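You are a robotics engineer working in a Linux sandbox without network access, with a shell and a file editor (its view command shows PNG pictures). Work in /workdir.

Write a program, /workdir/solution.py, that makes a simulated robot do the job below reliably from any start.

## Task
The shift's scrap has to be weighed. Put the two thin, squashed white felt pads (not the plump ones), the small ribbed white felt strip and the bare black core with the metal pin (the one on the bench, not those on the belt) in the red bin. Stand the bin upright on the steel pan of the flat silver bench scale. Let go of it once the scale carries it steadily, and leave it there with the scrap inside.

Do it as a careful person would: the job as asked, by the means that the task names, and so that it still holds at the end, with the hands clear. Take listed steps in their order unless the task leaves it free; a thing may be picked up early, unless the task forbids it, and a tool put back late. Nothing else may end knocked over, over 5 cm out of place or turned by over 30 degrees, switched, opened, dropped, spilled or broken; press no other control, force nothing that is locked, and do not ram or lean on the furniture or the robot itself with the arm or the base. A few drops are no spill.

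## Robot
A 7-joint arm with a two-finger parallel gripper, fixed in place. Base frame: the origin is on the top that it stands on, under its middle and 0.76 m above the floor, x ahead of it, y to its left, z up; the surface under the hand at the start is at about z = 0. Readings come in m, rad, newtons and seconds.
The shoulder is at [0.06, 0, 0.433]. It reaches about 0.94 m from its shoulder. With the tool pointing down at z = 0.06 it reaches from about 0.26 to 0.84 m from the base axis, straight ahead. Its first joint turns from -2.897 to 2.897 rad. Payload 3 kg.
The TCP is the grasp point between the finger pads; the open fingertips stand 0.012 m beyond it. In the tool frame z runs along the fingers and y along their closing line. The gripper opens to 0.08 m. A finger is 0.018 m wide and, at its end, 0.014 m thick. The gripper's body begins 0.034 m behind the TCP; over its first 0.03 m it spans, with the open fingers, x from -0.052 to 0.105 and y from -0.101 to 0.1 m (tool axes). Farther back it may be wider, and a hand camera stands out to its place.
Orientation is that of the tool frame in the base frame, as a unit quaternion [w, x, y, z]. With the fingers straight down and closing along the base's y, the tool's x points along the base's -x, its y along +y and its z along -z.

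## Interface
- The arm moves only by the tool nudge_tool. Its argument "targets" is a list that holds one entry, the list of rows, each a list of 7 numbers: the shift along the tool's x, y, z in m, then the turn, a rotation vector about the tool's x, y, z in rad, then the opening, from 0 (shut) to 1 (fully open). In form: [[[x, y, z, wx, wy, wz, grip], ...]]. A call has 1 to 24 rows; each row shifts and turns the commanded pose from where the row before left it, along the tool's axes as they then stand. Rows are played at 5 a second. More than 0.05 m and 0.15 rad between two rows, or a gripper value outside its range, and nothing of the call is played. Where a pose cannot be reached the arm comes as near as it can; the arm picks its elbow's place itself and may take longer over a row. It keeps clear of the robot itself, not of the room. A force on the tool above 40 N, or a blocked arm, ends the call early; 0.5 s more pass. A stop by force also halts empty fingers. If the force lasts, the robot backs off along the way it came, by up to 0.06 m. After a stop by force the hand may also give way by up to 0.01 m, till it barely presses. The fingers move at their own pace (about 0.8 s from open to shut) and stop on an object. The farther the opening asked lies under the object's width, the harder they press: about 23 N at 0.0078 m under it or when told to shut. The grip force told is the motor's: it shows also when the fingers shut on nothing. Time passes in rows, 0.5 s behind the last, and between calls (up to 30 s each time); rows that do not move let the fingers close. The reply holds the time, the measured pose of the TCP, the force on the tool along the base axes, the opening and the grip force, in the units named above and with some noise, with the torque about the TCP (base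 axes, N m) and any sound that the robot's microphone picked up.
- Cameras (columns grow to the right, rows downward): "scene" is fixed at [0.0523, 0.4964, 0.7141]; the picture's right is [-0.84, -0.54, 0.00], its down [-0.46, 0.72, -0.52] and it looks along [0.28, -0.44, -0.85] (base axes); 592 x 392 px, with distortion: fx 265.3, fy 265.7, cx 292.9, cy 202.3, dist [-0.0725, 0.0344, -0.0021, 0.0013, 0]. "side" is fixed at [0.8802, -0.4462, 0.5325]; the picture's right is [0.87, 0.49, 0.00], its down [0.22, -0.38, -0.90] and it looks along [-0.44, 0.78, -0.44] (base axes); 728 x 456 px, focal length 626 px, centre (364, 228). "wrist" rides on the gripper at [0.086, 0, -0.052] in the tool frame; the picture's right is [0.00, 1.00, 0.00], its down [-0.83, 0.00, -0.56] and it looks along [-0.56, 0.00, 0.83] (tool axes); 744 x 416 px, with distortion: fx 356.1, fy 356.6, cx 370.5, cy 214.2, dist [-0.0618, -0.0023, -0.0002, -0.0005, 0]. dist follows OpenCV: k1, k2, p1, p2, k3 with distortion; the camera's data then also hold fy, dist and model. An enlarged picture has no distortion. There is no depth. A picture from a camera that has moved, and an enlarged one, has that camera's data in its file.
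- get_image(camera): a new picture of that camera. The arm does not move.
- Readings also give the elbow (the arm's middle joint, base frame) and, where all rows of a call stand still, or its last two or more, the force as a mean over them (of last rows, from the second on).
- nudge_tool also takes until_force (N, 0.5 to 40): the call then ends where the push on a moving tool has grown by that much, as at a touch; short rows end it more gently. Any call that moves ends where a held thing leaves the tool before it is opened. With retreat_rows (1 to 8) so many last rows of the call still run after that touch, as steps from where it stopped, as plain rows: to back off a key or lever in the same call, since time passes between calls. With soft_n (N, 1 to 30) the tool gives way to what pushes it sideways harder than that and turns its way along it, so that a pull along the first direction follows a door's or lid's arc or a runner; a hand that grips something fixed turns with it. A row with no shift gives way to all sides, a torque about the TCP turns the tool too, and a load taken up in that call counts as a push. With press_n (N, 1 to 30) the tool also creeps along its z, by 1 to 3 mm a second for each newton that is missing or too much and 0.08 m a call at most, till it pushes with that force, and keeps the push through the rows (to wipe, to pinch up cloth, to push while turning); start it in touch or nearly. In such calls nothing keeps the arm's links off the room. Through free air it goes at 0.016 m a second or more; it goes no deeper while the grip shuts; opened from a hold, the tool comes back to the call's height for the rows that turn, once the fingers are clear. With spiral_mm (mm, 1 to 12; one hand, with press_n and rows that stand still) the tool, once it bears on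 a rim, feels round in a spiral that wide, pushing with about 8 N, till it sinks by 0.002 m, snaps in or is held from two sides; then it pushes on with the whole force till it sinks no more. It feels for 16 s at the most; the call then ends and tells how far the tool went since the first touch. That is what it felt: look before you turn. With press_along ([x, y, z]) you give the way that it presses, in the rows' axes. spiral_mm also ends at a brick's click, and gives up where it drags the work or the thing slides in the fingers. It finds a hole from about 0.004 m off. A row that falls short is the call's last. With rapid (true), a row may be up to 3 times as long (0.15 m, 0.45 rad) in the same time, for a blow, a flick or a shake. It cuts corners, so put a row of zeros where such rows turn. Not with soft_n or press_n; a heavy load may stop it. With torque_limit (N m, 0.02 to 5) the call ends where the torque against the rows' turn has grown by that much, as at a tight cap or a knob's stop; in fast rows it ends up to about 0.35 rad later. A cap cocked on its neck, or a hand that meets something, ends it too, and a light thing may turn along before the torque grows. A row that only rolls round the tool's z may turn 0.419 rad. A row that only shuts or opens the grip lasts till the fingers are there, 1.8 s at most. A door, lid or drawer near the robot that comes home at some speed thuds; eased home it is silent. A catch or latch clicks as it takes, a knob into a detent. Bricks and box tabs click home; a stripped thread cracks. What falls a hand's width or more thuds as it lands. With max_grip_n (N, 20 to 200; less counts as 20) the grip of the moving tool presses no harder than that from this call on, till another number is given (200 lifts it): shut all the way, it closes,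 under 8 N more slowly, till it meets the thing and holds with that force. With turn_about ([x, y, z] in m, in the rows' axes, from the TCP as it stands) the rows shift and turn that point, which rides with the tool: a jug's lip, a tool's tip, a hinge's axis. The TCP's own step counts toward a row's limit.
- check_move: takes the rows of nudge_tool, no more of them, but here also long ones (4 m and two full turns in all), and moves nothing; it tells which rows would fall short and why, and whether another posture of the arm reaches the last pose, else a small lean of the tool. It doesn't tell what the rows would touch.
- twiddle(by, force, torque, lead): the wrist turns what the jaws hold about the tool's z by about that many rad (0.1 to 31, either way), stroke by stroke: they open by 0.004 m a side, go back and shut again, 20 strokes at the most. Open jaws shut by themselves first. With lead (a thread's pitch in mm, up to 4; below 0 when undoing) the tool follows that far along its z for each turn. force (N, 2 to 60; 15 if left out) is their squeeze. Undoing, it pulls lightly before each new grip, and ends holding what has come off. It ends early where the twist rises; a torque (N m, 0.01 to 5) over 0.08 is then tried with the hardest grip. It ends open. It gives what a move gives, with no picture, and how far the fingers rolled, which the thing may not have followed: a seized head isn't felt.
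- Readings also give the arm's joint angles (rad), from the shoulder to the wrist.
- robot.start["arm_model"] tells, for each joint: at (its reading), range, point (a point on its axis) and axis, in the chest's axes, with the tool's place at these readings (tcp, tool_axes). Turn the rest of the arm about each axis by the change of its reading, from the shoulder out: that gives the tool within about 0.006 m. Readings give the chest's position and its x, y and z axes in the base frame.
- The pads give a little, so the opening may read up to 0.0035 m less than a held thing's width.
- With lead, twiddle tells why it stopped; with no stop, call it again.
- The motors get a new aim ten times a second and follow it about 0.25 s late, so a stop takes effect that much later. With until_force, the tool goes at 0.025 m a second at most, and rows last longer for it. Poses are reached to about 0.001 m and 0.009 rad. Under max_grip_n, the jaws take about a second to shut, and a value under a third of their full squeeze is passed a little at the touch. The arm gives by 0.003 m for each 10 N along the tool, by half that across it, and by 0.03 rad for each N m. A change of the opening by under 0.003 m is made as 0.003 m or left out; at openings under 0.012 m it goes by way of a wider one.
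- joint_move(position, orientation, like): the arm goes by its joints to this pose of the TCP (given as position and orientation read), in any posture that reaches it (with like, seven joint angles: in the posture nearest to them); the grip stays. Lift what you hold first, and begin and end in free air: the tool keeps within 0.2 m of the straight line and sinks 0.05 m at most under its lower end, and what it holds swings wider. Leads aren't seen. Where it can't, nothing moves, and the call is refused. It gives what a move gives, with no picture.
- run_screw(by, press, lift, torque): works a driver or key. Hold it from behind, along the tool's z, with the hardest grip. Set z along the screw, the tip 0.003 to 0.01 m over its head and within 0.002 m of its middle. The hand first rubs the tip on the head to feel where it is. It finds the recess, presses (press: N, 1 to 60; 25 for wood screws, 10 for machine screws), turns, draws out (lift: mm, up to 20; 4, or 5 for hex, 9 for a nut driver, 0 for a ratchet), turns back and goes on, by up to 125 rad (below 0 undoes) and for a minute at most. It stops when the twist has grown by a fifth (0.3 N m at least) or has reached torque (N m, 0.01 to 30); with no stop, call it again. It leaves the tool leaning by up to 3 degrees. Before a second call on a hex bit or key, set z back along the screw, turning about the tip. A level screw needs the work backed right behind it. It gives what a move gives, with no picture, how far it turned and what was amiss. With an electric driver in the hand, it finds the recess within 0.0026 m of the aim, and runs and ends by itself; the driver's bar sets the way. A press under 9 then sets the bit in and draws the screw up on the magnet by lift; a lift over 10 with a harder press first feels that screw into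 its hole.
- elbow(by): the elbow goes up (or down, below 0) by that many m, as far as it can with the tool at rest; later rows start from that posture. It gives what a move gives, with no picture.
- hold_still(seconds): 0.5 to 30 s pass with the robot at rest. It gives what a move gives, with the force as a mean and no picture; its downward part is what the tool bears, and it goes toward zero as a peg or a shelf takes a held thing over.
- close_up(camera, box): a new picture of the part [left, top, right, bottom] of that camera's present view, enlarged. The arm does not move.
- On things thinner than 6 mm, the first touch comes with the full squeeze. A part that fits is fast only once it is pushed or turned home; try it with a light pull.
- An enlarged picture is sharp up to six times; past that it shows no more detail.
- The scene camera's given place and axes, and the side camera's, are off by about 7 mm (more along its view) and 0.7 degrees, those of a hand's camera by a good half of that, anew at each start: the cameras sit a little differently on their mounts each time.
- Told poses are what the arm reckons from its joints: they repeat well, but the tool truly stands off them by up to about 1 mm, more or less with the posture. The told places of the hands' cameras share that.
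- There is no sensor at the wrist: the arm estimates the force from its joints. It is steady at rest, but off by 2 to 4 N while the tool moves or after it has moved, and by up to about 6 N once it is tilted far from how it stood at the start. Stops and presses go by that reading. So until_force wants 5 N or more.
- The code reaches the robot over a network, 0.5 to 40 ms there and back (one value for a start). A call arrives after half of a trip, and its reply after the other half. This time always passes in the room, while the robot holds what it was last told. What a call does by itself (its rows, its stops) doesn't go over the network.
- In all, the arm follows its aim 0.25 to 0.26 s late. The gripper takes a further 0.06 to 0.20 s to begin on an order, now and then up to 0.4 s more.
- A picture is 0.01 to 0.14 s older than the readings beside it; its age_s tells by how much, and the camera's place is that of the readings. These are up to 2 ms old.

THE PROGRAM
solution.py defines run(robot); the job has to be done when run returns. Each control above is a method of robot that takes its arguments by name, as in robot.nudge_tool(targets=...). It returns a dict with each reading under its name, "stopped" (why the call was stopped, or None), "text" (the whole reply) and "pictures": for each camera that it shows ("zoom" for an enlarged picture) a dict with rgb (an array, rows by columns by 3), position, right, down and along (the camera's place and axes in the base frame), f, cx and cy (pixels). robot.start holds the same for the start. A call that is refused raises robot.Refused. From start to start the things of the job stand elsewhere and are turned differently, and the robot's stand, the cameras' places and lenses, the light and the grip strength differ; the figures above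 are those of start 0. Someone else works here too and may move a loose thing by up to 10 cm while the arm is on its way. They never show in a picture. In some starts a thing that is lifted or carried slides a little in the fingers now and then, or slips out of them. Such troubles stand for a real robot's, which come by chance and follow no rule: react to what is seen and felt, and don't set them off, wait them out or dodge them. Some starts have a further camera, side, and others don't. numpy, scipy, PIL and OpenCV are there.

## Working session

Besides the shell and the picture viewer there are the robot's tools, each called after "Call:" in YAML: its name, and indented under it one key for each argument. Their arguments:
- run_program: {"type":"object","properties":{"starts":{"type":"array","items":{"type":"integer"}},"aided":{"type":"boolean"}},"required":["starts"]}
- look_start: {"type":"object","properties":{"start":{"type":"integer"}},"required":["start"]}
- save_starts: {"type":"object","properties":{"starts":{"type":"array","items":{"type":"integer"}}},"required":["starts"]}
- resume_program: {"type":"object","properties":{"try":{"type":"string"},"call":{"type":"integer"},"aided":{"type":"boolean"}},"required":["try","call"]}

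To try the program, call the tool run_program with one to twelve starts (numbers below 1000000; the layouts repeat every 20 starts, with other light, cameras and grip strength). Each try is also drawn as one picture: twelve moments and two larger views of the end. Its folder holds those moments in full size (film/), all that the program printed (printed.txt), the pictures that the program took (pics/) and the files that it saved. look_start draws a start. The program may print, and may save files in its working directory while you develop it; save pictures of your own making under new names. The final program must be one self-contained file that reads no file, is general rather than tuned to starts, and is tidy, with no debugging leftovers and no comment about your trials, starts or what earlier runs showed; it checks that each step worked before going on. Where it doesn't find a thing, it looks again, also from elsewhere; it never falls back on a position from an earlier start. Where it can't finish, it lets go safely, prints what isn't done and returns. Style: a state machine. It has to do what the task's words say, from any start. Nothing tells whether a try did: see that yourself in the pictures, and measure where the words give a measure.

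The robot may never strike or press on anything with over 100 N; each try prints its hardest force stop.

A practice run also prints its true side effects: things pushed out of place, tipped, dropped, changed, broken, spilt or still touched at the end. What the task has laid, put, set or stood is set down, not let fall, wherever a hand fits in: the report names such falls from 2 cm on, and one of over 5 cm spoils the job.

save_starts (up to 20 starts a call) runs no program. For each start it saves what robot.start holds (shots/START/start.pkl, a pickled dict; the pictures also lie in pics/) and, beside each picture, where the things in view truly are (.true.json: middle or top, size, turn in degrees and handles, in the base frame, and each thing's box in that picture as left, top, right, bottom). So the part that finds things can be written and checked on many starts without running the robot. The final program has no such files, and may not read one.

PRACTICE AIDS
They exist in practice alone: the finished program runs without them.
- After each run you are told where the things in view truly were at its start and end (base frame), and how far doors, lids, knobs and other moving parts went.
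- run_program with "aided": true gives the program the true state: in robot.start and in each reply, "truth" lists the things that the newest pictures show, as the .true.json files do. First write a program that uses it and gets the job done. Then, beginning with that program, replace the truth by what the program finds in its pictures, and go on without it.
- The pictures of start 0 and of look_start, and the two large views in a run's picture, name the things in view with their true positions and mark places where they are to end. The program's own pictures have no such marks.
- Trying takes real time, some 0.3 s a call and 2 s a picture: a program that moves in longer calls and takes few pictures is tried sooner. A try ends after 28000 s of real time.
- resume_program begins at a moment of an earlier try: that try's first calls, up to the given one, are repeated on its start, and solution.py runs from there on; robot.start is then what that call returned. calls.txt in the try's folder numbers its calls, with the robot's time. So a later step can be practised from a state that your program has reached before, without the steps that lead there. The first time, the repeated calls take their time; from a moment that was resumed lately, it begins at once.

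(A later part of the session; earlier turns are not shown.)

```bash
cd /workdir && sed -n 420,900p solution.py
```

```text
def ring(width, length, radius, height, steps=4):
    """Corner points of a level rectangle with rounded corners."""
    angles = (np.arange(4)[:, None] + np.linspace(0, 1, steps)) * np.pi / 2
    corners = np.array([[1, 1], [-1, 1], [-1, -1], [1, -1]]) * [width / 2 - radius, length / 2 - radius]
    points = (corners[:, None] + radius * heading(angles)).reshape(-1, 2)
    return np.column_stack([points, np.full(len(points), height)])


def placed(points, place):
    """Points of a thing that stands at place = (x, y, yaw, height)."""
    return np.concatenate([points[..., :2] @ turn_matrix(place[2]).T + place[:2], points[..., 2:] + place[3]], axis=-1)


def local(xy, place):
    """Level coordinates of points in the axes of a thing that stands at that place."""
    return (np.asarray(xy)[..., :2] - place[:2]) @ turn_matrix(place[2])


# ---------------------------------------------------------------- the things

BIN_HEIGHT, BIN_FLOOR = 0.085, 0.003
BIN_SIZE, BIN_INSIDE = np.array([0.158, 0.208, BIN_HEIGHT]), np.array([0.139, 0.189])
BIN = [np.vstack([ring(*BIN_SIZE[:2], 0.015, z) for z in (BIN_HEIGHT, BIN_HEIGHT - 0.006)]),
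       np.vstack([ring(0.147, 0.197, 0.01, z) for z in (0.08, 0.0)])]

SCALE_HEIGHT = 0.018
SCALE_SIZE = np.array([0.17, 0.22, SCALE_HEIGHT])
SCALE = [np.vstack([ring(*SCALE_SIZE[:2], 0.02, z) for z in (SCALE_HEIGHT, SCALE_HEIGHT - 0.004)])]
PAN_MIDDLE = np.array([0.0, 0.018, SCALE_HEIGHT])
TARE_BUTTON = np.array([0.055, -0.086, SCALE_HEIGHT + 0.002])


def block(low, high):
    return np.array(list(itertools.product(*zip(low, high))), float)


# The core's origin is the middle of its body, and its pin points along y.
CORE_SIZE = np.array([0.026, 0.042, 0.019])
CORE = [block([-0.0135, -0.02, 0.001], [0.0135, 0.019, 0.016]),
        block([-0.016, 0.018, 0.003], [0.016, 0.022, 0.016]),
        block([-0.001, 0.02, 0.011], [0.001, 0.061, 0.013])]
PAD_SIZE, STRIP_SIZE = np.array([0.028, 0.03, 0.012]), np.array([0.021, 0.03, 0.01])
FELT_AREA, CORE_AREA = 8.5e-4, 11.5e-4
THICKEST_SCRAP, SAME_PIECE, SIGHTING_HEIGHT = 0.0155, 0.025, 0.008


@dataclass
class Fit:
    """A thing's place, with the share of the outline points that agree with it."""
    place: np.ndarray
    support: float
    cost: float


def silhouette_gaps(solids, place, outlines):
    solids = [placed(solid, place) for solid in solids]
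    return np.concatenate([outline.gaps(solids) for outline in outlines])


def fit_solids(solids, outlines, guesses):
    """The place on its level at which a rigid thing best fills the outlines."""
    fits = []
    for guess in guesses:
        def misfit(change):
            gaps = silhouette_gaps(solids, guess + np.r_[change, 0], outlines)
            return np.r_[gaps, change * [0.05, 0.05, 0.005]]

        change = np.zeros(3)
        for loss, tolerance in (("soft_l1", 0.005), ("cauchy", 0.002)):
            result = least_squares(misfit, change, loss=loss, f_scale=tolerance, x_scale=[0.01, 0.01, 0.1], max_nfev=20)
            change = result.x
        fits.append(Fit(guess + np.r_[change, 0], np.mean(np.abs(result.fun[:-3]) < 0.006), result.cost))
    return min(fits, key=lambda fit: fit.cost)


def turned_guesses(xy, count, period):
    return [np.r_[xy, period * k / count, 0] for k in range(count)]


def share_in_view(view, solids, place):
    return view.sample(view.shown, placed(np.vstack(solids), place)).mean()


def ground_area(view, contour, height):
    return cv2.contourArea(view.ground(contour, height).astype(np.float32))


def red_patch(view):
    """The contour of the largest red patch that is big enough to be the bin, or None."""
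    for contour in contours_of(opened(view.red, 1), 300)[:3]:
        near = np.linalg.norm(view.ground(contour, 0.05).mean(axis=0)) < 1.3
        if near and ground_area(view, contour, 0.05) > 0.008:
            return contour
    return None


def bin_outlines(views):
    """The bin's edge in each picture that shows it, without the notches that things before it make."""
    outlines = []
    for view in views:
        contour = red_patch(view)
        if contour is not None:
            rays = view.rays_of(contour)
            outlines.append(view.outline(contour[beyond_hull(rays, rays) > -0.012]))
    return [outline for outline in outlines if outline]


def find_bin(views, scale=None):
    """The bin's place from pictures that show most of it, on the bench or on the scale; or None."""
    patches = [(view, red_patch(view)) for view in views]
    patches = [(view, contour) for view, contour in patches if contour is not None and view.outline(contour)]
    if not patches:
        return None
    view, contour = max(patches, key=lambda patch: len(patch[0].outline(patch[1]).rays) * ground_area(*patch, 0.05))
    fit = fit_solids(BIN, bin_outlines(views), turned_guesses(view.ground(contour, 0.05).mean(axis=0), 4, np.pi))
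    if scale is not None and (np.abs(local(fit.place, scale)) < SCALE_SIZE[:2] / 2).all():
        fit = fit_solids(BIN, bin_outlines(views), [np.r_[fit.place[:3], SCALE_HEIGHT]])
    seen = max(share_in_view(view, BIN, fit.place) for view in views)
    return fit.place if fit.support > 0.6 and seen > 0.6 else None


def confirm(solids, outlines, place, slack):
    """The place corrected by a near look, or None where the thing is no longer there."""
    if not outlines:
        return None
    fit = fit_solids(solids, outlines, [place])
    change = fit.place - place
    return fit.place if fit.support > 0.7 and np.linalg.norm(change[:2]) < slack and abs(change[2]) < 0.15 else None


def steel_mask(view):
    return opened(view.pale & ~grown(view.red, 2), 2)


def scale_outlines(views, place):
    outlines = []
    for view in views:
        if share_in_view(view, SCALE, place) > 0.1:
            mask = steel_mask(view) & view.cover(placed(SCALE[0] * [1.3, 1.25, 1], place))
            bench = view.green & view.cover(placed(SCALE[0] * [1.25, 1.2, 1], place)) & ~grown(mask | view.red, 2)
            outlines += [view.outline(contour, bench) for contour in contours_of(mask, 400)[:4]]
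    return [outline for outline in outlines if outline]


def button_contrast(view, place):
    """How much darker than the steel round it the tare button's spot is."""
    circle = np.column_stack([heading(np.linspace(0, 2 * np.pi, 24)), np.zeros(24)])
    spot, steel = (view.sample(view.bright * view.shown, placed(TARE_BUTTON + radius * circle, place))
                   for radius in (0.0065, 0.016))
    return 1 - np.median(spot) / np.median(steel) if min(spot.min(), steel.min()) > 0 else 0.0


def find_scale(views):
    """The place of the scale: a plain steel rectangle with a dark button at one corner; or None."""
    found = []
    for view in views:
        mask = steel_mask(view)
        for contour in contours_of(mask, 1000):
            outline = view.outline(contour, view.green)
            if not outline or not 0.6 < ground_area(view, contour, SCALE_HEIGHT) / SCALE_SIZE[:2].prod() < 1.6:
                continue
            middle = view.ground(contour, SCALE_HEIGHT).mean(axis=0)
            fit = fit_solids(SCALE, [outline], turned_guesses(middle, 3, np.pi))
            top = view.cover(placed(SCALE[0], fit.place)) & view.shown
            if fit.support < 0.55 or share_in_view(view, SCALE, fit.place) < 0.7 or mask[top].mean() < 0.8:
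                continue
            for place in (fit.place, fit.place + [0, 0, np.pi, 0]):
                found.append((fit.support * button_contrast(view, place), place))
    score, place = max(found, key=lambda entry: entry[0], default=(0, None))
    return fit_solids(SCALE, scale_outlines(views, place), [place]).place if score > 0.1 else None


# Points that the wrist camera sees on the two open fingertips, in its own axes.
FINGERTIPS = np.array([[-0.0505, 0.0318, 0.1006], [0.0507, 0.0318, 0.1006]])
MOUNT_SPREAD = np.array([0.003, 0.003, 0.004, 0.005, 0.006, 0.007])


def fingertip_pixels(views):
    """Where the fingertips show: the patches at the pictures' foot that are green in none of them."""
    fixed = opened(np.all([(view.redness > 0.8) | (view.blueness > 1.14) for view in views], axis=0), 3)
    tips = []
    for expected in views[0].pixels(views[0].position + FINGERTIPS @ views[0].axes).astype(int):
        left, top = expected[0] - 110, expected[1] - 50
        window = fixed[top:, left:left + 220]
        first = np.argmax(window.sum(axis=1) > 25)
        columns = np.nonzero(window[first + 4:first + 40])[1]
        if not 15 < first < 85 or not 1500 < len(columns) < 4000:
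            return None
        tips.append([left + columns.mean(), top + first])
    return np.array(tips)


def fit_mount(views, things):
    """How the wrist camera sits on its mount, from the fingertips and from things seen from several sides.

    `things` lists (solids, place, outlines); the views are corrected as well.
    """
    told = [(view.position, view.axes) for view in views]
    tips, tip_points = fingertip_pixels(views), views[0].position + FINGERTIPS @ views[0].axes

    def misfit(values):
        for view, (position, axes) in zip(views, told):
            view.position, view.axes = position + values[:3] @ axes, Rotation.from_rotvec(values[3:6]).as_matrix() @ axes
        parts = [values[:6] / MOUNT_SPREAD]
        if tips is not None:
            parts.append((views[0].pixels(tip_points) - tips).ravel() / 2.5)
        for (solids, place, outlines), change in zip(things, values[6:].reshape(-1, 4)):
            gaps = silhouette_gaps(solids, place + np.r_[change[:3], 0], outlines) - change[3]
            parts.append(np.tanh(gaps / 0.004) * np.sqrt(600 / len(gaps)))
        return np.concatenate(parts)

    values = least_squares(misfit, np.zeros(6 + 4 * len(things)), x_scale=0.003, max_nfev=20).x
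    misfit(values)
    return values[:6]


@dataclass(eq=False)
class Sighting:
    """A small white ("felt") or black ("core") thing in one picture; `whole` if nothing hides or touches it."""
    kind: str
    xy: np.ndarray
    outline: Outline
    whole: bool

    @property
    def distance(self):
        return np.linalg.norm(self.outline.view.position - np.r_[self.xy, 0])


def patch_kind(bright, pale):
    """What a patch is, by the brightness of its pixels and by which of them are pale; None if it is no scrap."""
    brightest = np.percentile(bright, 92)
    if np.mean(bright < 0.28 * brightest) > 0.07:
        return "core"
    return "felt" if np.mean(pale) > 0.7 and brightest > 110 else None


def sighting_of(view, contour, hidden):
    """The sighting that a patch makes if it is small, sharp-edged and alone on a green ground; else None."""
    xy, area = view.ground(contour, SIGHTING_HEIGHT).mean(axis=0), ground_area(view, contour, SIGHTING_HEIGHT)
    grazing = np.linalg.norm(xy - view.position[:2]) > 2.3 * view.position[2]
    if grazing or not 2.5e-4 < area < 3.5e-3:
        return None
    corner = np.maximum(contour.min(axis=0) - 8, 0)
    crop = np.s_[corner[1]:contour[:, 1].max() + 9, corner[0]:contour[:, 0].max() + 9]
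    patch = filled(hidden[crop].shape, contour - corner)
    border = grown(patch, 5) & ~grown(patch, 2)
    ground, inside = border & ~hidden[crop], shrunk(patch, 1)
    if ground.sum() < 0.5 * border.sum() or not inside.any():
        return None
    if np.mean(view.blueness[crop][ground] > 1.14) > 0.2 or view.teal[crop][ground].mean() > 0.1:
        return None
    sharp = view.edges[contour[:, 1], contour[:, 0]]
    kind = patch_kind(view.bright[crop][inside], view.pale[crop][inside])
    outline = view.outline(contour[sharp], ~grown(hidden, 6))
    if sharp.mean() < 0.85 or not kind or not outline:
        return None
    framed = contour.min() > 2 and (contour.max(axis=0) + 3 < view.shape[::-1]).all()
    return Sighting(kind, xy, outline, framed and ground.sum() > 0.85 * border.sum())


def sightings(view, covered=()):
    """The small things that a picture shows on the bench; the higher thresholds part them from glare."""
    hidden = grown(opened(view.red, 2), 3) | ~view.shown
    for solid in covered:
        hidden |= grown(view.cover(solid), 2)
    found, taken = [], np.zeros(view.shape, bool)
    for threshold in (0.82, 0.88, 0.93, 0.97):
        for contour in contours_of((view.redness > threshold) & ~hidden & ~taken, 30):
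            sighting = sighting_of(view, contour, hidden)
            if sighting:
                found.append(sighting)
                taken |= filled(view.shape, contour)
    return found


def contents(view, place):
    """How many pieces of each kind a picture shows in the bin; one that lies under another is missed."""
    inside = view.cover(placed(ring(*BIN_INSIDE, 0.01, BIN_HEIGHT), place)) & view.shown
    black = (view.redness < 2.2) & (view.bright < 35)
    count = {"felt": 0, "core": 0}
    for contour in contours_of(opened(((view.redness < 1.5) | black) & inside, 1)):
        area, bright = ground_area(view, contour, place[3] + 0.012), view.bright[shrunk(filled(view.shape, contour), 1)]
        if area > 0.35 * FELT_AREA and len(bright):
            if np.mean(bright < 0.33 * np.percentile(bright, 92)) > 0.08:
                count["core"] = 1
                count["felt"] += max(0, round((area - CORE_AREA) / FELT_AREA))
            else:
                count["felt"] += max(1, round(area / FELT_AREA))
    return count


@dataclass(frozen=True)
class Scrap:
    """A piece as it lies, with its size along its own axes; `held` are its points in the tool's axes once it is taken."""
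    kind: str
    place: np.ndarray
    size: np.ndarray
    misfit: float
    seen: tuple = ()
    held: np.ndarray = None

    @property
    def plump(self):
        return self.kind == "felt" and self.size.min() > THICKEST_SCRAP

    @property
    def corners(self):
        """Its corner points in the base frame; the first eight are those of its body."""
        solids = CORE if self.kind == "core" else [block(self.size * [-0.5, -0.5, 0], self.size * [0.5, 0.5, 1])]
        return placed(np.vstack(solids), self.place)

    def half_width(self, poses):
        """How far its body stands out from the tool's middle along the closing line, at these poses."""
        return np.abs(in_tool(self.corners[:8], poses)[..., 1]).max(axis=-1)

    def opening_at(self, poses):
        return np.minimum(2 * self.half_width(poses) + 0.02, FULL_OPENING)

    def taken_at(self, pose):
        """The piece in the fingers, once they have closed on it at this pose."""
        points = in_tool(self.corners, pose)
        return replace(self, held=points - [0, points[:8, 1].mean(), 0])


def pillow(size):
    """A lying felt pad: flat at its two ends, rounded along its sides."""
    rim = heading(np.arange(12) * np.pi / 6)
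    x, z = (np.sign(rim) * np.abs(rim) ** 0.57).T
    return np.vstack([np.column_stack([x, np.full(12, end), z + 1]) for end in (-1, 1)]) * size / 2


def measure_core(seen):
    fit = fit_solids(CORE, [seen[0].outline], turned_guesses(seen[0].xy, 8, 2 * np.pi))
    gaps = silhouette_gaps(CORE, fit.place, [seen[0].outline])
    return Scrap("core", fit.place, CORE_SIZE, np.abs(gaps).mean() / 0.003, seen)


def measure_felt(seen):
    """Fits a pillow to the outlines; the first one tells its place."""
    pixel_sizes = [s.distance / s.outline.view.focal[0] for s in seen]

    def misfit(values):
        shifts = np.r_[0, 0, values[6:]].reshape(-1, 2)
        usual = min((PAD_SIZE, STRIP_SIZE), key=lambda size: abs(size[0] - values[3]))
        parts = [(values[3:6] - usual) / [0.003, 0.003, 0.004], values[6:] / 0.002]
        for sighting, pixel, shift in zip(seen, pixel_sizes, shifts):
            place = np.r_[values[:2] + shift, values[2], 0]
            gaps = silhouette_gaps([pillow(values[3:6])], place, [sighting.outline]) - 0.5 * pixel
            parts.append(gaps / (pixel + 0.0003) * np.sqrt(30 / len(gaps)))
        return np.concatenate(parts)

    guesses = [np.r_[seen[0].xy, yaw, PAD_SIZE, np.zeros(2 * len(seen) - 2)] for yaw in np.arange(4) * np.pi / 4]
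    scales = np.r_[0.002, 0.002, 0.1, np.full(2 * len(seen) + 1, 0.002)]
    best = min((least_squares(misfit, guess, loss="soft_l1", x_scale=scales, max_nfev=20) for guess in guesses),
               key=lambda result: result.cost)
    size = np.abs(best.x[3:6])
    off_size = min(np.linalg.norm(np.sort(size) - np.sort(wanted)) for wanted in (PAD_SIZE, STRIP_SIZE))
    return Scrap("felt", np.r_[best.x[:3], 0], size, off_size / 0.007, seen)


@functools.cache
def measure(*seen):
    """The piece that these sightings show, the nearest one first."""
    return measure_core(seen) if seen[0].kind == "core" else measure_felt(seen)

# ---------------------------------------------------------------- the bench

class Terrain:
    """How high things may stand on the bench, cell by cell.

    Wherever a picture shows green bench or floor, the whole line of sight is free.
    """

    CELL, RANGE = 0.008, 1.1
    LEVELS = (0.0, 0.012, 0.025, 0.045, 0.07, 0.1, 0.13, 0.17, 0.22, 0.28)
    UNSEEN, TALL = 0.15, 2.0
    # The robot's own stand: its plate, and the columns (x, y, radius) that rise from it.
    PLATE_PLACE, PLATE_SIZE = np.array([-0.022, 0.048, 0.0, 0.0]), np.array([0.335, 0.345, 0.1])
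    COLUMNS = ((0.06, 0.0, 0.08), (-0.155, 0.175, 0.04))

    def __init__(self):
        ticks = np.arange(-self.RANGE, self.RANGE, self.CELL)
        self.xy = np.stack(np.meshgrid(ticks, ticks, indexing="ij"), axis=-1)
        self.carved = np.where(self.round_about(np.array(self.COLUMNS[0]), 0.52), self.LEVELS[-1], self.TALL)
        self.seen, self.behind_bin, self.stood_on = np.zeros((3, *self.carved.shape), bool)
        self.stood_on[self.cells([0.0, 0.0])] = True
        self.tint = np.zeros(self.carved.shape)

    def cells(self, points):
        index = np.round((np.asarray(points)[..., :2] + self.RANGE) / self.CELL).astype(int)
        return tuple(np.moveaxis(np.clip(index, 0, len(self.xy) - 1), -1, 0))

    def footprint(self, place, size, margin=0.0):
        return (np.abs(local(self.xy, place)) < size[:2] / 2 + margin).all(axis=-1)

    def round_about(self, xy, radius):
        return np.linalg.norm(self.xy - xy[:2], axis=-1) < radius

    def add(self, view):
        green, red = shrunk(view.green, 1), grown(view.red, 4) & view.shown
        low_things = red.copy()
        for tray in contours_of(view.teal, 300):
            low_things |= filled(view.shape, cv2.convexHull(tray)[:, 0]) & view.shown
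        ground = np.dstack([self.xy, np.zeros(self.carved.shape)])
        self.seen |= view.sample(view.shown & ~red, ground)
        self.behind_bin |= view.sample(red, ground)
        self.tint = np.maximum(self.tint, view.sample((view.blueness - view.redness) * green, ground))
        for level in self.LEVELS:
            unsure = self.carved > level
            free = view.sample(green | low_things if level > BIN_HEIGHT else green, ground[unsure] + [0, 0, level])
            self.carved[unsure] = np.where(free, level, self.carved[unsure])

    def clear(self, place, size, margin):
        """Takes the ground under and round a known thing for plain bench."""
        self.carved[self.footprint(place, size, margin)] = 0
        self.stood_on |= self.footprint(place, size, -0.004)

    def heights(self, things=()):
        """The height of each cell, with the robot's stand and these (place, size) on it."""
        heights = np.where(self.seen, self.carved, np.minimum(self.carved, self.UNSEEN * ~self.behind_bin))
        beside_plate = self.footprint(self.PLATE_PLACE, self.PLATE_SIZE, 0.08)
        heights[beside_plate] = np.minimum(heights[beside_plate], self.PLATE_SIZE[2])
        for place, size in [(self.PLATE_PLACE, self.PLATE_SIZE), *things]:
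            inside = self.footprint(place, size)
            heights[inside] = np.maximum(heights[inside], place[3] + size[2])
        for *xy, radius in self.COLUMNS:
            heights[self.round_about(xy, radius)] = self.TALL
        return heights.astype(np.float32)

    def open_ground(self, point):
        """The ground that hangs together with this point, with the small things on it; the rail ends it."""
        _, labels = cv2.connectedComponents(opened(self.heights() == 0, 2).astype(np.uint8), connectivity=4)
        return shrunk(grown(labels == labels[self.cells(point)], 5), 5)

    def sure_bench(self, point):
        """The ground between the things on the bench, and the open ground of the same tint; the floor is yellower."""
        corners = np.argwhere(self.stood_on)[:, ::-1].astype(np.int32)
        between = filled(self.carved.shape, cv2.convexHull(corners)[:, 0])
        tinted = self.tint > 0.75 * np.median(self.tint[between & (self.tint > 0)])
        return shrunk(grown(between | (opened(tinted, 2) & self.open_ground(point)), 2), 2)


class Scene:
    """What has been seen so far: the bin, the scale, the scrap and the room round them."""

    def __init__(self):
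        self.terrain = Terrain()
        self.bin = self.scale = None
        self.sighted = []
        self.pieces = []

    def put_bin(self, place):
        self.bin = place
        self.terrain.clear(place, BIN_SIZE, 0.015)

    def put_scale(self, place):
        self.scale = place
        self.terrain.clear(place, SCALE_SIZE, 0.015)

    def things(self, but=None):
        """(place, size) of each known thing, but for the one that stands at the given place."""
        things = [(self.bin, BIN_SIZE), (self.scale, SCALE_SIZE)] + [(p.place, p.size) for p in self.pieces]
        return [(place, size) for place, size in things
                if place is not None and (but is None or np.linalg.norm(place[:2] - but[:2]) > 0.015)]

    def note(self, view):
        """Takes in a picture; returns the small things that it shows on the bench."""
        self.terrain.add(view)
        bare = shrunk(view.green, 3)
        self.sighted = [s for s in self.sighted if not view.sample(bare, np.r_[s.xy, 0.006])]
        new = sightings(view, [placed(SCALE[0], self.scale)])
        self.sighted += new
        return new

    def forget(self, xy):
        self.sighted = [s for s in self.sighted if np.linalg.norm(s.xy - xy[:2]) > SAME_PIECE]
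        self.pieces = [p for p in self.pieces if np.linalg.norm(p.place[:2] - xy[:2]) > SAME_PIECE]
```

```bash
cd /workdir && sed -n 900,1300p solution.py
```

```text
    def sort_out(self):
        """Lists the things on the bench that may be scrap, the likeliest first."""
        ground, level = self.terrain.open_ground(self.scale), self.terrain.heights() == 0
        groups = []
        for sighting in sorted(self.sighted, key=lambda s: (not s.whole, s.distance)):
            group = next((g for g in groups if np.linalg.norm(g[0].xy - sighting.xy) < SAME_PIECE), None)
            if group is None:
                groups.append([sighting])
            elif sighting.whole:
                group.append(sighting)
        groups = [max(([s for s in group if s.kind == kind] for kind in ("core", "felt")), key=len) for group in groups]
        ranked = []
        for group in groups:
            if ground[self.terrain.cells(group[0].xy)] and np.linalg.norm(group[0].xy) < 1.05:
                piece = measure(*group[:3])
                clutter = 1 - level[self.terrain.round_about(piece.place, 0.09)].mean()
                heap = sum(np.linalg.norm(other[0].xy - group[0].xy) < 0.09 for other in groups) - 1
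                ranked.append((piece.misfit + 1.5 / len(group) + 4 * clutter + 0.7 * heap, piece))
        self.pieces = [piece for doubt, piece in sorted(ranked, key=lambda entry: entry[0]) if doubt < 3.2]
        for piece in self.pieces:
            if piece.misfit < 1.2 and len(piece.seen) > 1:
                self.terrain.clear(piece.place, piece.size, 0.02)

# ---------------------------------------------------------------- planning

OPEN_FINGERS = np.vstack(finger_solids(FULL_OPENING))
WRIST = wire_frame([(-0.05, 0.05, -0.05, 0.05, -0.15), (-0.05, 0.05, -0.05, 0.05, -0.28)], spacing=0.03)
HAND = np.vstack([HAND_BODY[::2], WRIST])
RELEASE_OPENING, WALL_OPENING = 0.044, 0.04
STAND_OFF, HAND_ROOM = 0.08, 0.13
# A grasp that costs more than this is made only where nothing else helps.
AWKWARD = 1.2


def every(*choices):
    """All combinations of the choices, as one array for each."""
    return np.array(list(itertools.product(*choices)), float).T


BIN_UNDERSIDE = every(np.linspace(-0.077, 0.077, 9), np.linspace(-0.102, 0.102, 12), [0]).T


def backed_off(poses, distance):
    """Poses drawn back along the fingers."""
    return poses - distance * np.concatenate([tool_axes(poses)[..., 2], np.zeros_like(poses[..., 3:])], axis=-1)


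def poses_round(piece, yaw, pitch, along):
    """Poses with the fingertips just over the bench on both sides of a piece, set back from its middle by `along`."""
    height = piece.place[3] + 0.003 + 0.012 * np.cos(pitch) + 0.009 * np.abs(np.sin(pitch))
    return np.column_stack([piece.place[:2] + along[:, None] * heading(yaw), height, yaw, pitch, np.zeros(len(yaw))])


def sideways(poses, distances):
    """Poses shifted along the fingers' closing line."""
    return poses + distances[:, None] * np.column_stack([tool_axes(poses)[..., 1], np.zeros((len(poses), 3))])


class Planner:
    """Finds poses and ways that the arm reaches and that keep clear of what stands on the bench.

    A move is an array of poses: the first is where the arm travels to, the others follow from there.
    """

    def __init__(self, kin, scene, now, but=None):
        self.kin, self.scene, self.terrain, self.now = kin, scene, scene.terrain, now
        self.heights = self.terrain.heights(scene.things(but))
        self.tight, self.wide = (cv2.dilate(self.heights, disc(radius)) for radius in (1, 2))
        self.wary = self.wide.copy()
        for place, size in scene.things(but):
            if size[2] > 0.05:
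                # The bin may be pushed aside while the arm is on its way.
                near = self.terrain.footprint(place, size, 0.1)
                self.wary[near] = np.maximum(self.wary[near], size[2] - 0.02)

    def headroom(self, points, poses, heights):
        """How high the lowest of these points of the tool is over the ground below it."""
        spots = in_base(points, poses)
        return (spots[..., 2] - heights[self.terrain.cells(spots)]).min(axis=-1)

    def best(self, moves, costs, test=None, wanted=8):
        """The cheapest moves that are in reach and pass the test, each with its cost."""
        costs = costs + 0.05 * np.abs(self.kin.twist(moves[:, 0]) - self.kin.twist(self.now))
        order, found = np.argsort(costs), []
        for batch in np.array_split(order, len(order) // 250 + 1):
            if len(found) >= wanted and costs[batch[0]] > found[0][0]:
                break
            if test is not None and len(batch):
                batch = batch[test(moves[batch])]
            for step in range(moves.shape[1]):
                if len(batch):
                    joints, reached = self.kin.inverse(moves[batch, -1 - step])
                    costs[batch] += 0.3 * self.kin.strain(joints) / moves.shape[1]
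                    batch = batch[reached]
            found = sorted(found + [(costs[index], index) for index in batch])
        return [(cost, moves[index]) for cost, index in found[:wanted]]

    def looks(self, point, distance, slant, seen_from):
        """Poses that show a point in the middle of the picture, at about that slant and from a new side."""
        yaw, pitch, scale = every(np.radians(np.arange(0, 360, 20)), np.radians([-15, 0, 15, 30, 45]), [1, 1.3])
        poses = np.column_stack([np.zeros((len(yaw), 3)), yaw, pitch, np.zeros(len(yaw))])
        sight = tool_axes(poses) @ CAMERA_TURN[:, 2]
        poses[:, :3] = point - (distance * scale)[:, None] * sight - tool_axes(poses) @ CAMERA_PLACE
        costs = (scale - 1) + 0.8 * (np.arccos(-sight[:, 2]) - slant) ** 2
        for position in seen_from:
            before = (point - position) / np.linalg.norm(point - position)
            costs += np.exp(-np.sum((sight - before) ** 2, axis=1) / 0.15)
        between = point - np.linspace(0.25, 1, 20)[:, None, None] * distance * sight
        costs += 2 * (between[..., 2] < self.heights[self.terrain.cells(between)]).any(axis=0)
        whole = np.vstack([HAND, OPEN_FINGERS])
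        return self.best(poses[:, None], costs, lambda moves: self.headroom(whole, moves[:, 0], self.wide) > 0.03)

    def passable(self, moves, openings):
        """Whether hand and fingers keep clear of all things through each of these moves."""
        steps = np.concatenate([moves, (moves[:, 1:] + moves[:, :-1]) / 2], axis=1)
        poses = steps.reshape(-1, 6)
        fingers = np.concatenate(finger_solids(np.repeat(np.broadcast_to(openings, len(moves)), steps.shape[1])), axis=1)
        free = (self.headroom(fingers, poses, self.tight) > 0.001) & (self.headroom(HAND, poses, self.wide) > 0.008)
        return free.reshape(steps.shape[:2]).all(axis=1)

    def grasps(self, piece):
        """Moves (stand-off, grasp) that take a piece by its sides."""
        felt = piece.kind == "felt"
        side, skew, pitch, along, across = every(
            range(4) if felt else (1, 3), np.radians([0, -12, 12, -24, 24] if felt else [0, -10, 10]),
            np.radians([0, -10, 10, -20, 20, 30, 38]), (0, -0.005, 0.005), (0, -0.01, 0.01, -0.017, 0.017))
        poses = sideways(poses_round(piece, piece.place[2] + side * np.pi / 2 + skew, pitch, along), across)
        costs = 1.2 * np.abs(pitch) + 7 * skew ** 2 + 30 * (np.abs(along) + np.abs(across))
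        if felt:
            # A lying pad that is taken by its rounded sides may flip on edge.
            costs += (0.6 if piece.size[0] > 0.0245 else 0.15) * (side % 2)
        return self.best(np.stack([backed_off(poses, STAND_OFF), poses], axis=1), costs,
                         lambda moves: self.passable(moves, piece.opening_at(moves[:, 1])))

    def rakes(self, piece):
        """Moves (stand-off, beside, end) in which one wide-open finger sweeps a far piece towards the base."""
        bearing, distance = self.kin.polar(piece.place)
        if distance < 0.8:
            return []
        side, skew, pitch, along = every(range(4), np.radians([0, -8, 8, -20, 20, -35, 35]), np.radians([20, 30, 38]),
                                         np.arange(0, 0.021, 0.001))
        poses = poses_round(piece, piece.place[2] + side * np.pi / 2 + skew, pitch, along)
        outward = tool_axes(poses)[:, :2, 1] @ heading(bearing)
        poses = sideways(poses, -np.sign(outward) * (FULL_OPENING / 2 - piece.half_width(poses) - 0.003))
        # A finger that doesn't reach the piece's middle would soon spin it, so it sweeps only a little.
        ends = sideways(poses, -np.sign(outward) * np.where(along < 0.009, 0.05, 0.02))
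        costs = 100 * along + 3 * np.abs(skew) + 0.5 * pitch - np.abs(outward)
        useful = np.abs(outward) > 0.25
        return self.best(np.stack([backed_off(poses, STAND_OFF), poses, ends], axis=1)[useful], costs[useful],
                         lambda moves: self.passable(moves, FULL_OPENING))

    def approaches(self, piece):
        """The grasps for a piece; or the rakes, where a grasp would be awkward at the end of the arm's reach."""
        grasps = self.grasps(piece)
        return grasps if grasps and grasps[0][0] < AWKWARD else self.rakes(piece) or grasps

    def releases(self, piece, lying=()):
        """Moves (hover, release) that bring a held piece close over the bin's floor.

        The hand is wider than the bin, so it dips in aslant as far as the walls allow.
        """
        place = self.scene.bin
        yaws = np.arange(0, 360, 5)
        deep = every(yaws[np.abs(wrap(yaws, 180)) < 36], (5, 10, 15), (-24, -22, -20, -18, -16, 16, 18, 20, 22, 24))
        angles = np.radians(np.hstack([deep, every(yaws[::3], (-10, 0, 10, 20, 30, 40), (-10, 0, 10))]).T)
        fingers = np.vstack([*finger_solids(RELEASE_OPENING), piece.held])
        turned = in_base(np.vstack([HAND_BODY, fingers]), np.column_stack([np.zeros_like(angles), angles]))
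        body_low, finger_low = turned[:, :-len(fingers), 2].min(axis=1), turned[:, -len(fingers):, 2].min(axis=1)
        resting = BIN_FLOOR + piece.size[2] / 2 - turned[:, -len(piece.held):, 2][:, :8].mean(axis=1)
        poses, costs = [], []
        for fall in (0.015, 0.0175, 0.024, 0.032, 0.04):
            height = resting + fall
            sunk = (turned[..., 2] + height[:, None] < BIN_HEIGHT + 0.003)[..., None]
            low, high = np.where(sunk, turned[..., :2], 1).min(axis=1), np.where(sunk, turned[..., :2], -1).max(axis=1)
            slack = (BIN_INSIDE - (high - low)) / 2
            fits = (slack.min(axis=1) > 0.004) & (height + finger_low > 0.007) & (height + body_low > 0.026)
            cost = 20 * fall + 1.2 * (fall > 0.02) + 70 * (0.012 - slack.min(axis=1)).clip(0)
            cost += 0.5 * np.sum(angles[:, 1:] ** 2, axis=1)
            for side in every((-1, 0, 1), (-1, 0, 1)).T:
                spare = (slack - 0.012).clip(0)
                chosen = fits & (spare[:, side != 0] > 0.008).all(axis=1)
                spot = placed(np.column_stack([side * spare - (low + high) / 2, height])[chosen], place)
                poses.append(np.column_stack([spot, angles[chosen] + [place[2], 0, 0]]))
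                costs.append(cost[chosen] + 0.02 * np.abs(side).sum())
        poses, costs = np.vstack(poses), np.concatenate(costs)
        for xy in lying:
            costs += 0.9 * np.exp(-np.sum((poses[:, :2] - xy) ** 2, axis=1) / 0.035 ** 2)
        hover = poses.copy()
        hover[:, 2] = place[3] + BIN_HEIGHT + 0.07
        outside = Planner(self.kin, self.scene, self.now, but=place)
        return self.best(np.stack([hover, poses], axis=1), costs,
                         lambda moves: outside.headroom(HAND, moves[:, 1], outside.wide) > 0.01)

    def bin_moves(self, goals):
        """Moves (stand-off, grip, set down) that take the bin by a wall and stand it at one of the goals."""
        place = self.scene.bin
        wall, side, pitch, along, goal = every(range(4), (-1, 1), np.radians([0, -10, 10, 20, 28]), (0, -0.015, 0.015),
                                               range(len(goals)))
        normal, goals = wall * np.pi / 2, np.array(goals)[goal.astype(int)]
        spot = (BIN_INSIDE[wall.astype(int) % 2, None] / 2 + 0.003) * heading(normal)
        spot += along[:, None] * heading(normal + np.pi / 2)
        body = in_base(HAND_BODY, np.outer(pitch, [0, 0, 0, 0, 1, 0]))
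        height = BIN_HEIGHT + 0.008 - body[..., 2].min(axis=1)

        def poses_at(places):
            turned = spot[:, :1] * heading(places[..., 2]) + spot[:, 1:] * heading(places[..., 2] + np.pi / 2)
            return np.column_stack([places[..., :2] + turned, places[..., 3] + height,
                                    places[..., 2] + normal + side * np.pi / 2, pitch, np.zeros(len(spot))])

        grips, ends = poses_at(place), poses_at(goals)
        costs = 0.8 * (wall % 2) + 1.5 * np.abs(pitch) + 30 * np.abs(along) + goals[:, 4]
        costs += 0.15 * np.abs(self.kin.twist(ends) - self.kin.twist(grips))
        fingers = np.vstack(finger_solids(WALL_OPENING))

        def clear(moves):
            steps = moves.reshape(-1, 6)
            free = (self.headroom(fingers, steps, self.tight) > 0.005) & (self.headroom(HAND, steps, self.wide) > 0.01)
            return free.reshape(-1, 3).all(axis=1)

        return self.best(np.stack([backed_off(grips, STAND_OFF), grips, ends], axis=1), costs, clear)

    def free_spots(self):
        """Places on the open bench to which the bin could be shifted, in easy reach and away from the scrap; each with a cost."""
        place = self.scene.bin
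        bearing, distance, turn = every(np.arange(-2, 1.7, 0.04), np.arange(0.3, 0.73, 0.02), np.linspace(-1.4, 1.4, 9))
        xy, across, along = self.kin.at(bearing, distance), heading(place[2] + turn), heading(place[2] + turn + np.pi / 2)
        floors = xy[:, None] + BIN_UNDERSIDE[:, :1] * across[:, None] + BIN_UNDERSIDE[:, 1:2] * along[:, None]
        free = self.terrain.sure_bench(self.scene.scale) & (cv2.dilate(self.heights, disc(3)) == 0)
        shift = np.linalg.norm(xy - place[:2], axis=1)
        costs = shift + 0.1 * np.abs(turn) + 4 * np.abs(distance - distance.clip(0.4, 0.55))
        for piece in self.scene.pieces:
            offsets = np.column_stack([np.sum((piece.place[:2] - xy) * axis, axis=1) for axis in (across, along)])
            gaps = np.linalg.norm((np.abs(offsets) - BIN_SIZE[:2] / 2).clip(0), axis=1)
            costs += 300 * (HAND_ROOM - gaps).clip(0) ** 2
        spots = np.column_stack([xy, place[2] + turn, np.zeros(len(turn)), costs])
        spots = spots[free[self.terrain.cells(floors)].all(axis=1) & (shift > 0.02)]
        return list(spots[np.argsort(spots[:, 4])[:8]])

    def ways(self, start, end, points, gap, load=None):
        """Ways between two poses that keep these points of the tool over all things, the best first.

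        A load may slip, so it is kept over the open bench where it can be, and away from the scale's button.
        """
        share = np.linspace(0, 1, 18)[:, None]
        across = turn_matrix(np.pi / 2) @ (end - start)[:2] / max(np.linalg.norm((end - start)[:2]), 0.1)
        twists = self.kin.twist(np.array([start, end]))
        safe = self.terrain.sure_bench(self.scene.scale) & (self.heights < 0.016)
        safe |= self.terrain.footprint(self.scene.bin, BIN_SIZE, 0.01)
        risk = np.exp(-cv2.distanceTransform(safe.astype(np.uint8), cv2.DIST_L2, 3) * self.terrain.CELL / 0.04)
        button = self.terrain.round_about(placed(TARE_BUTTON, self.scene.scale), 0.022)
        options = []
        for bow, timing in itertools.product((0, -0.05, 0.05, -0.1, 0.1, -0.15, 0.15, -0.2, 0.2, -0.3, 0.3), (1, 2.5, 0.5)):
            way = start + share * (end - start)
            way[:, :2] += bow * np.sin(np.pi * share) * across
            bearing, distance = self.kin.polar(way)
            way[:, 3] = bearing - (twists[0] + share[:, 0] ** timing * (twists[1] - twists[0]))
            needed = way[:, 2] + (gap - self.headroom(points, way, self.wary)).clip(0)
            run = np.r_[0, np.cumsum(np.linalg.norm(np.diff(way[:, :2], axis=0), axis=1) + 0.1 * np.abs(np.diff(way[:, 3])))]
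            apart = (np.abs(run[:, None] - run) - 1.01 * np.diff(run).max()).clip(0)
            lifted = (needed - 0.8 * apart).max(axis=1)
            cost = run[-1] + 4 * np.mean(lifted - way[:, 2]) + 0.02 * (timing != 1)
            cost += 10 * (min(0.33, distance[0], distance[-1]) - distance.min()).clip(0)
            if load is not None:
                over_button = button[self.terrain.cells(in_base(load, way))].any(axis=1)
                cost += 3 * run[-1] * risk[self.terrain.cells(way)].mean() + 10 * over_button.mean()
            way[:, 2] = lifted
            if lifted.max() < 0.6 and np.abs(np.diff(bearing)).max() < np.pi:
                options.append((cost, np.vstack([way, end])))
        for _, way in sorted(options, key=lambda option: option[0])[:10]:
            if self.kin.inverse(way[1:])[1].all():
                yield way

# ---------------------------------------------------------------- the job

class State(Enum):
    SURVEY = auto()
    CHOOSE = auto()
    INSPECT = auto()
    APPROACH = auto()
    RAKE = auto()
    PICK = auto()
    STOW = auto()
    SEARCH = auto()
    FIND_BIN = auto()
    COUNT = auto()
    FIND_SCALE = auto()
    GRIP_BIN = auto()
    CARRY_BIN = auto()
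    CHECK_SCALE = auto()
    SET_BIN_DOWN = auto()
    VERIFY = auto()
    GIVE_UP = auto()
    END = auto()


WANTED = {"felt": 3, "core": 1}
PAD_IN_HAND = Scrap("felt", np.zeros(4), PAD_SIZE, 0.0).taken_at(np.array([0, 0, 0.015, 0, 0, 0]))
MOST_VISITS, MOST_REFUSALS, MOST_SHIFTS, MOST_WEIGHINGS = 40, 3, 4, 3
TOUCH = 8.0
# The bin is carried so high that it clears the scale however far it slides in the fingers.
CARRY_GAP = 0.042
# It comes over the pan from this side of the scale, away from the button.
OFF_BUTTON = np.array([-0.07, 0.0])
# Rounds of survey poses: (bearing from the bin in degrees, distance from the base, pitch in degrees).
SURVEY_ROUNDS = [
    [(b, 0.4, -8) for b in (-50, -17, 17, 50)] + [(b, 0.34, 22) for b in (50, 17, -17, -50)],
    [(b, 0.36, 10) for b in (-85, -33, 0, 33, 85)],
    [(b, 0.5, 15) for b in (60, 30, 0, -30, -60)],
    [(b, 0.36, 10) for b in (-200, -160, -120, 120, 160, 200)]]
SURVEY_HEIGHT, BEARING_RANGE = 0.44, (-2.1, 1.75)


class Job:
    """The state machine: each state is the method of that name and returns the next state."""

    def __init__(self, robot):
        self.robot = robot
        self.arm, self.kin, self.scene = Arm(robot), Kinematics(robot.start), Scene()
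        self.mount = None
        self.survey_views, self.survey_round = [], 0
        self.missing = dict(WANTED)
        self.refused, self.lying = [], []
        self.piece = self.move = self.lost_at = None
        self.bin_grip = self.bin_goal = None
        self.to_scale = self.scale_doubted = self.scale_settled = self.weighed = False
        self.aims = self.shifts = self.weighings = 0

    def run(self):
        state, visits = State.SURVEY, dict.fromkeys(State, 0)
        while state is not State.END:
            visits[state] += 1
            if visits[state] > MOST_VISITS:
                state = State.GIVE_UP
            state = getattr(self, state.name.lower())()
        for kind, count in self.missing.items():
            if count:
                print(f"Not done: {count} {kind} piece(s) not known to be in the bin.")

    # -- seeing and moving

    @property
    def load(self):
        """The points of the piece in the fingers, in the tool's axes; None with no piece there."""
        return None if self.piece is None else self.piece.held

    def planner(self, but=None):
        return Planner(self.kin, self.scene, self.arm.pose, but)

    def picture(self):
        """What the wrist camera shows now."""
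        solids = finger_solids(self.arm.opening)
        if self.load is not None:
            solids.append(self.load)
        picture = self.robot.get_image(camera="wrist")["pictures"]["wrist"]
        return View(picture, self.mount if self.mount is not None else np.zeros(6),
                    [in_base(solid, self.arm.measured) for solid in solids])

    def high_pose(self, bearing, distance=0.4, pitch=0.0):
        bearing = np.clip(bearing, *BEARING_RANGE)
        return np.r_[self.kin.at(bearing, distance), SURVEY_HEIGHT, bearing, pitch, 0]

    def swing_high(self, pose):
        """Lifts the hand clear of the bench, then swings by the joints to a high pose, in an easy posture."""
        if self.arm.pose[2] < 0.3:
            self.arm.follow(line(self.arm.pose, raised(self.arm.pose, 0.3)))
        return self.arm.pose[2] > 0.25 and self.arm.swing(pose, self.kin.inverse(pose)[0][0])

    def try_ways(self, planner, moves, load, gap):
        points = np.vstack([HAND, *finger_solids(self.arm.opening)] + ([] if load is None else [load]))
        for _, move in moves:
            for way in itertools.islice(planner.ways(self.arm.pose, move[0], points, gap, load), 2):
                if self.arm.can_follow(np.vstack([way, move[1:2]])):
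                    return way
        return None

    def travel(self, planner, moves, load=None, gap=0.04):
        """Goes to the beginning of the first of these moves that the robot can make; tells whether it got there."""
        if load is None:
            self.arm.raise_elbow()
        way = self.try_ways(planner, moves, load, gap)
        if way is None and moves and self.bin_grip is None:
            self.swing_high(self.high_pose(self.kin.polar(moves[0][1][0])[0]))
            way = self.try_ways(planner, moves, load, gap)
        return way is not None and self.arm.follow(way)

    def looks_at(self, point, distance, count, slant=0.0, seen_from=()):
        """Pictures of a point, each from another side, taken as they are asked for."""
        seen_from = list(seen_from)
        for _ in range(count):
            planner = self.planner()
            self.travel(planner, planner.looks(point, distance, slant, seen_from), self.load)
            view = self.picture()
            seen_from.append(view.position)
            yield view

    def line_up(self, moves, slack=np.inf):
        """Goes to the beginning of the first of these moves that begins about here; returns that move, or None.

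        It may cost no more than `slack` over the best one.
        """
```

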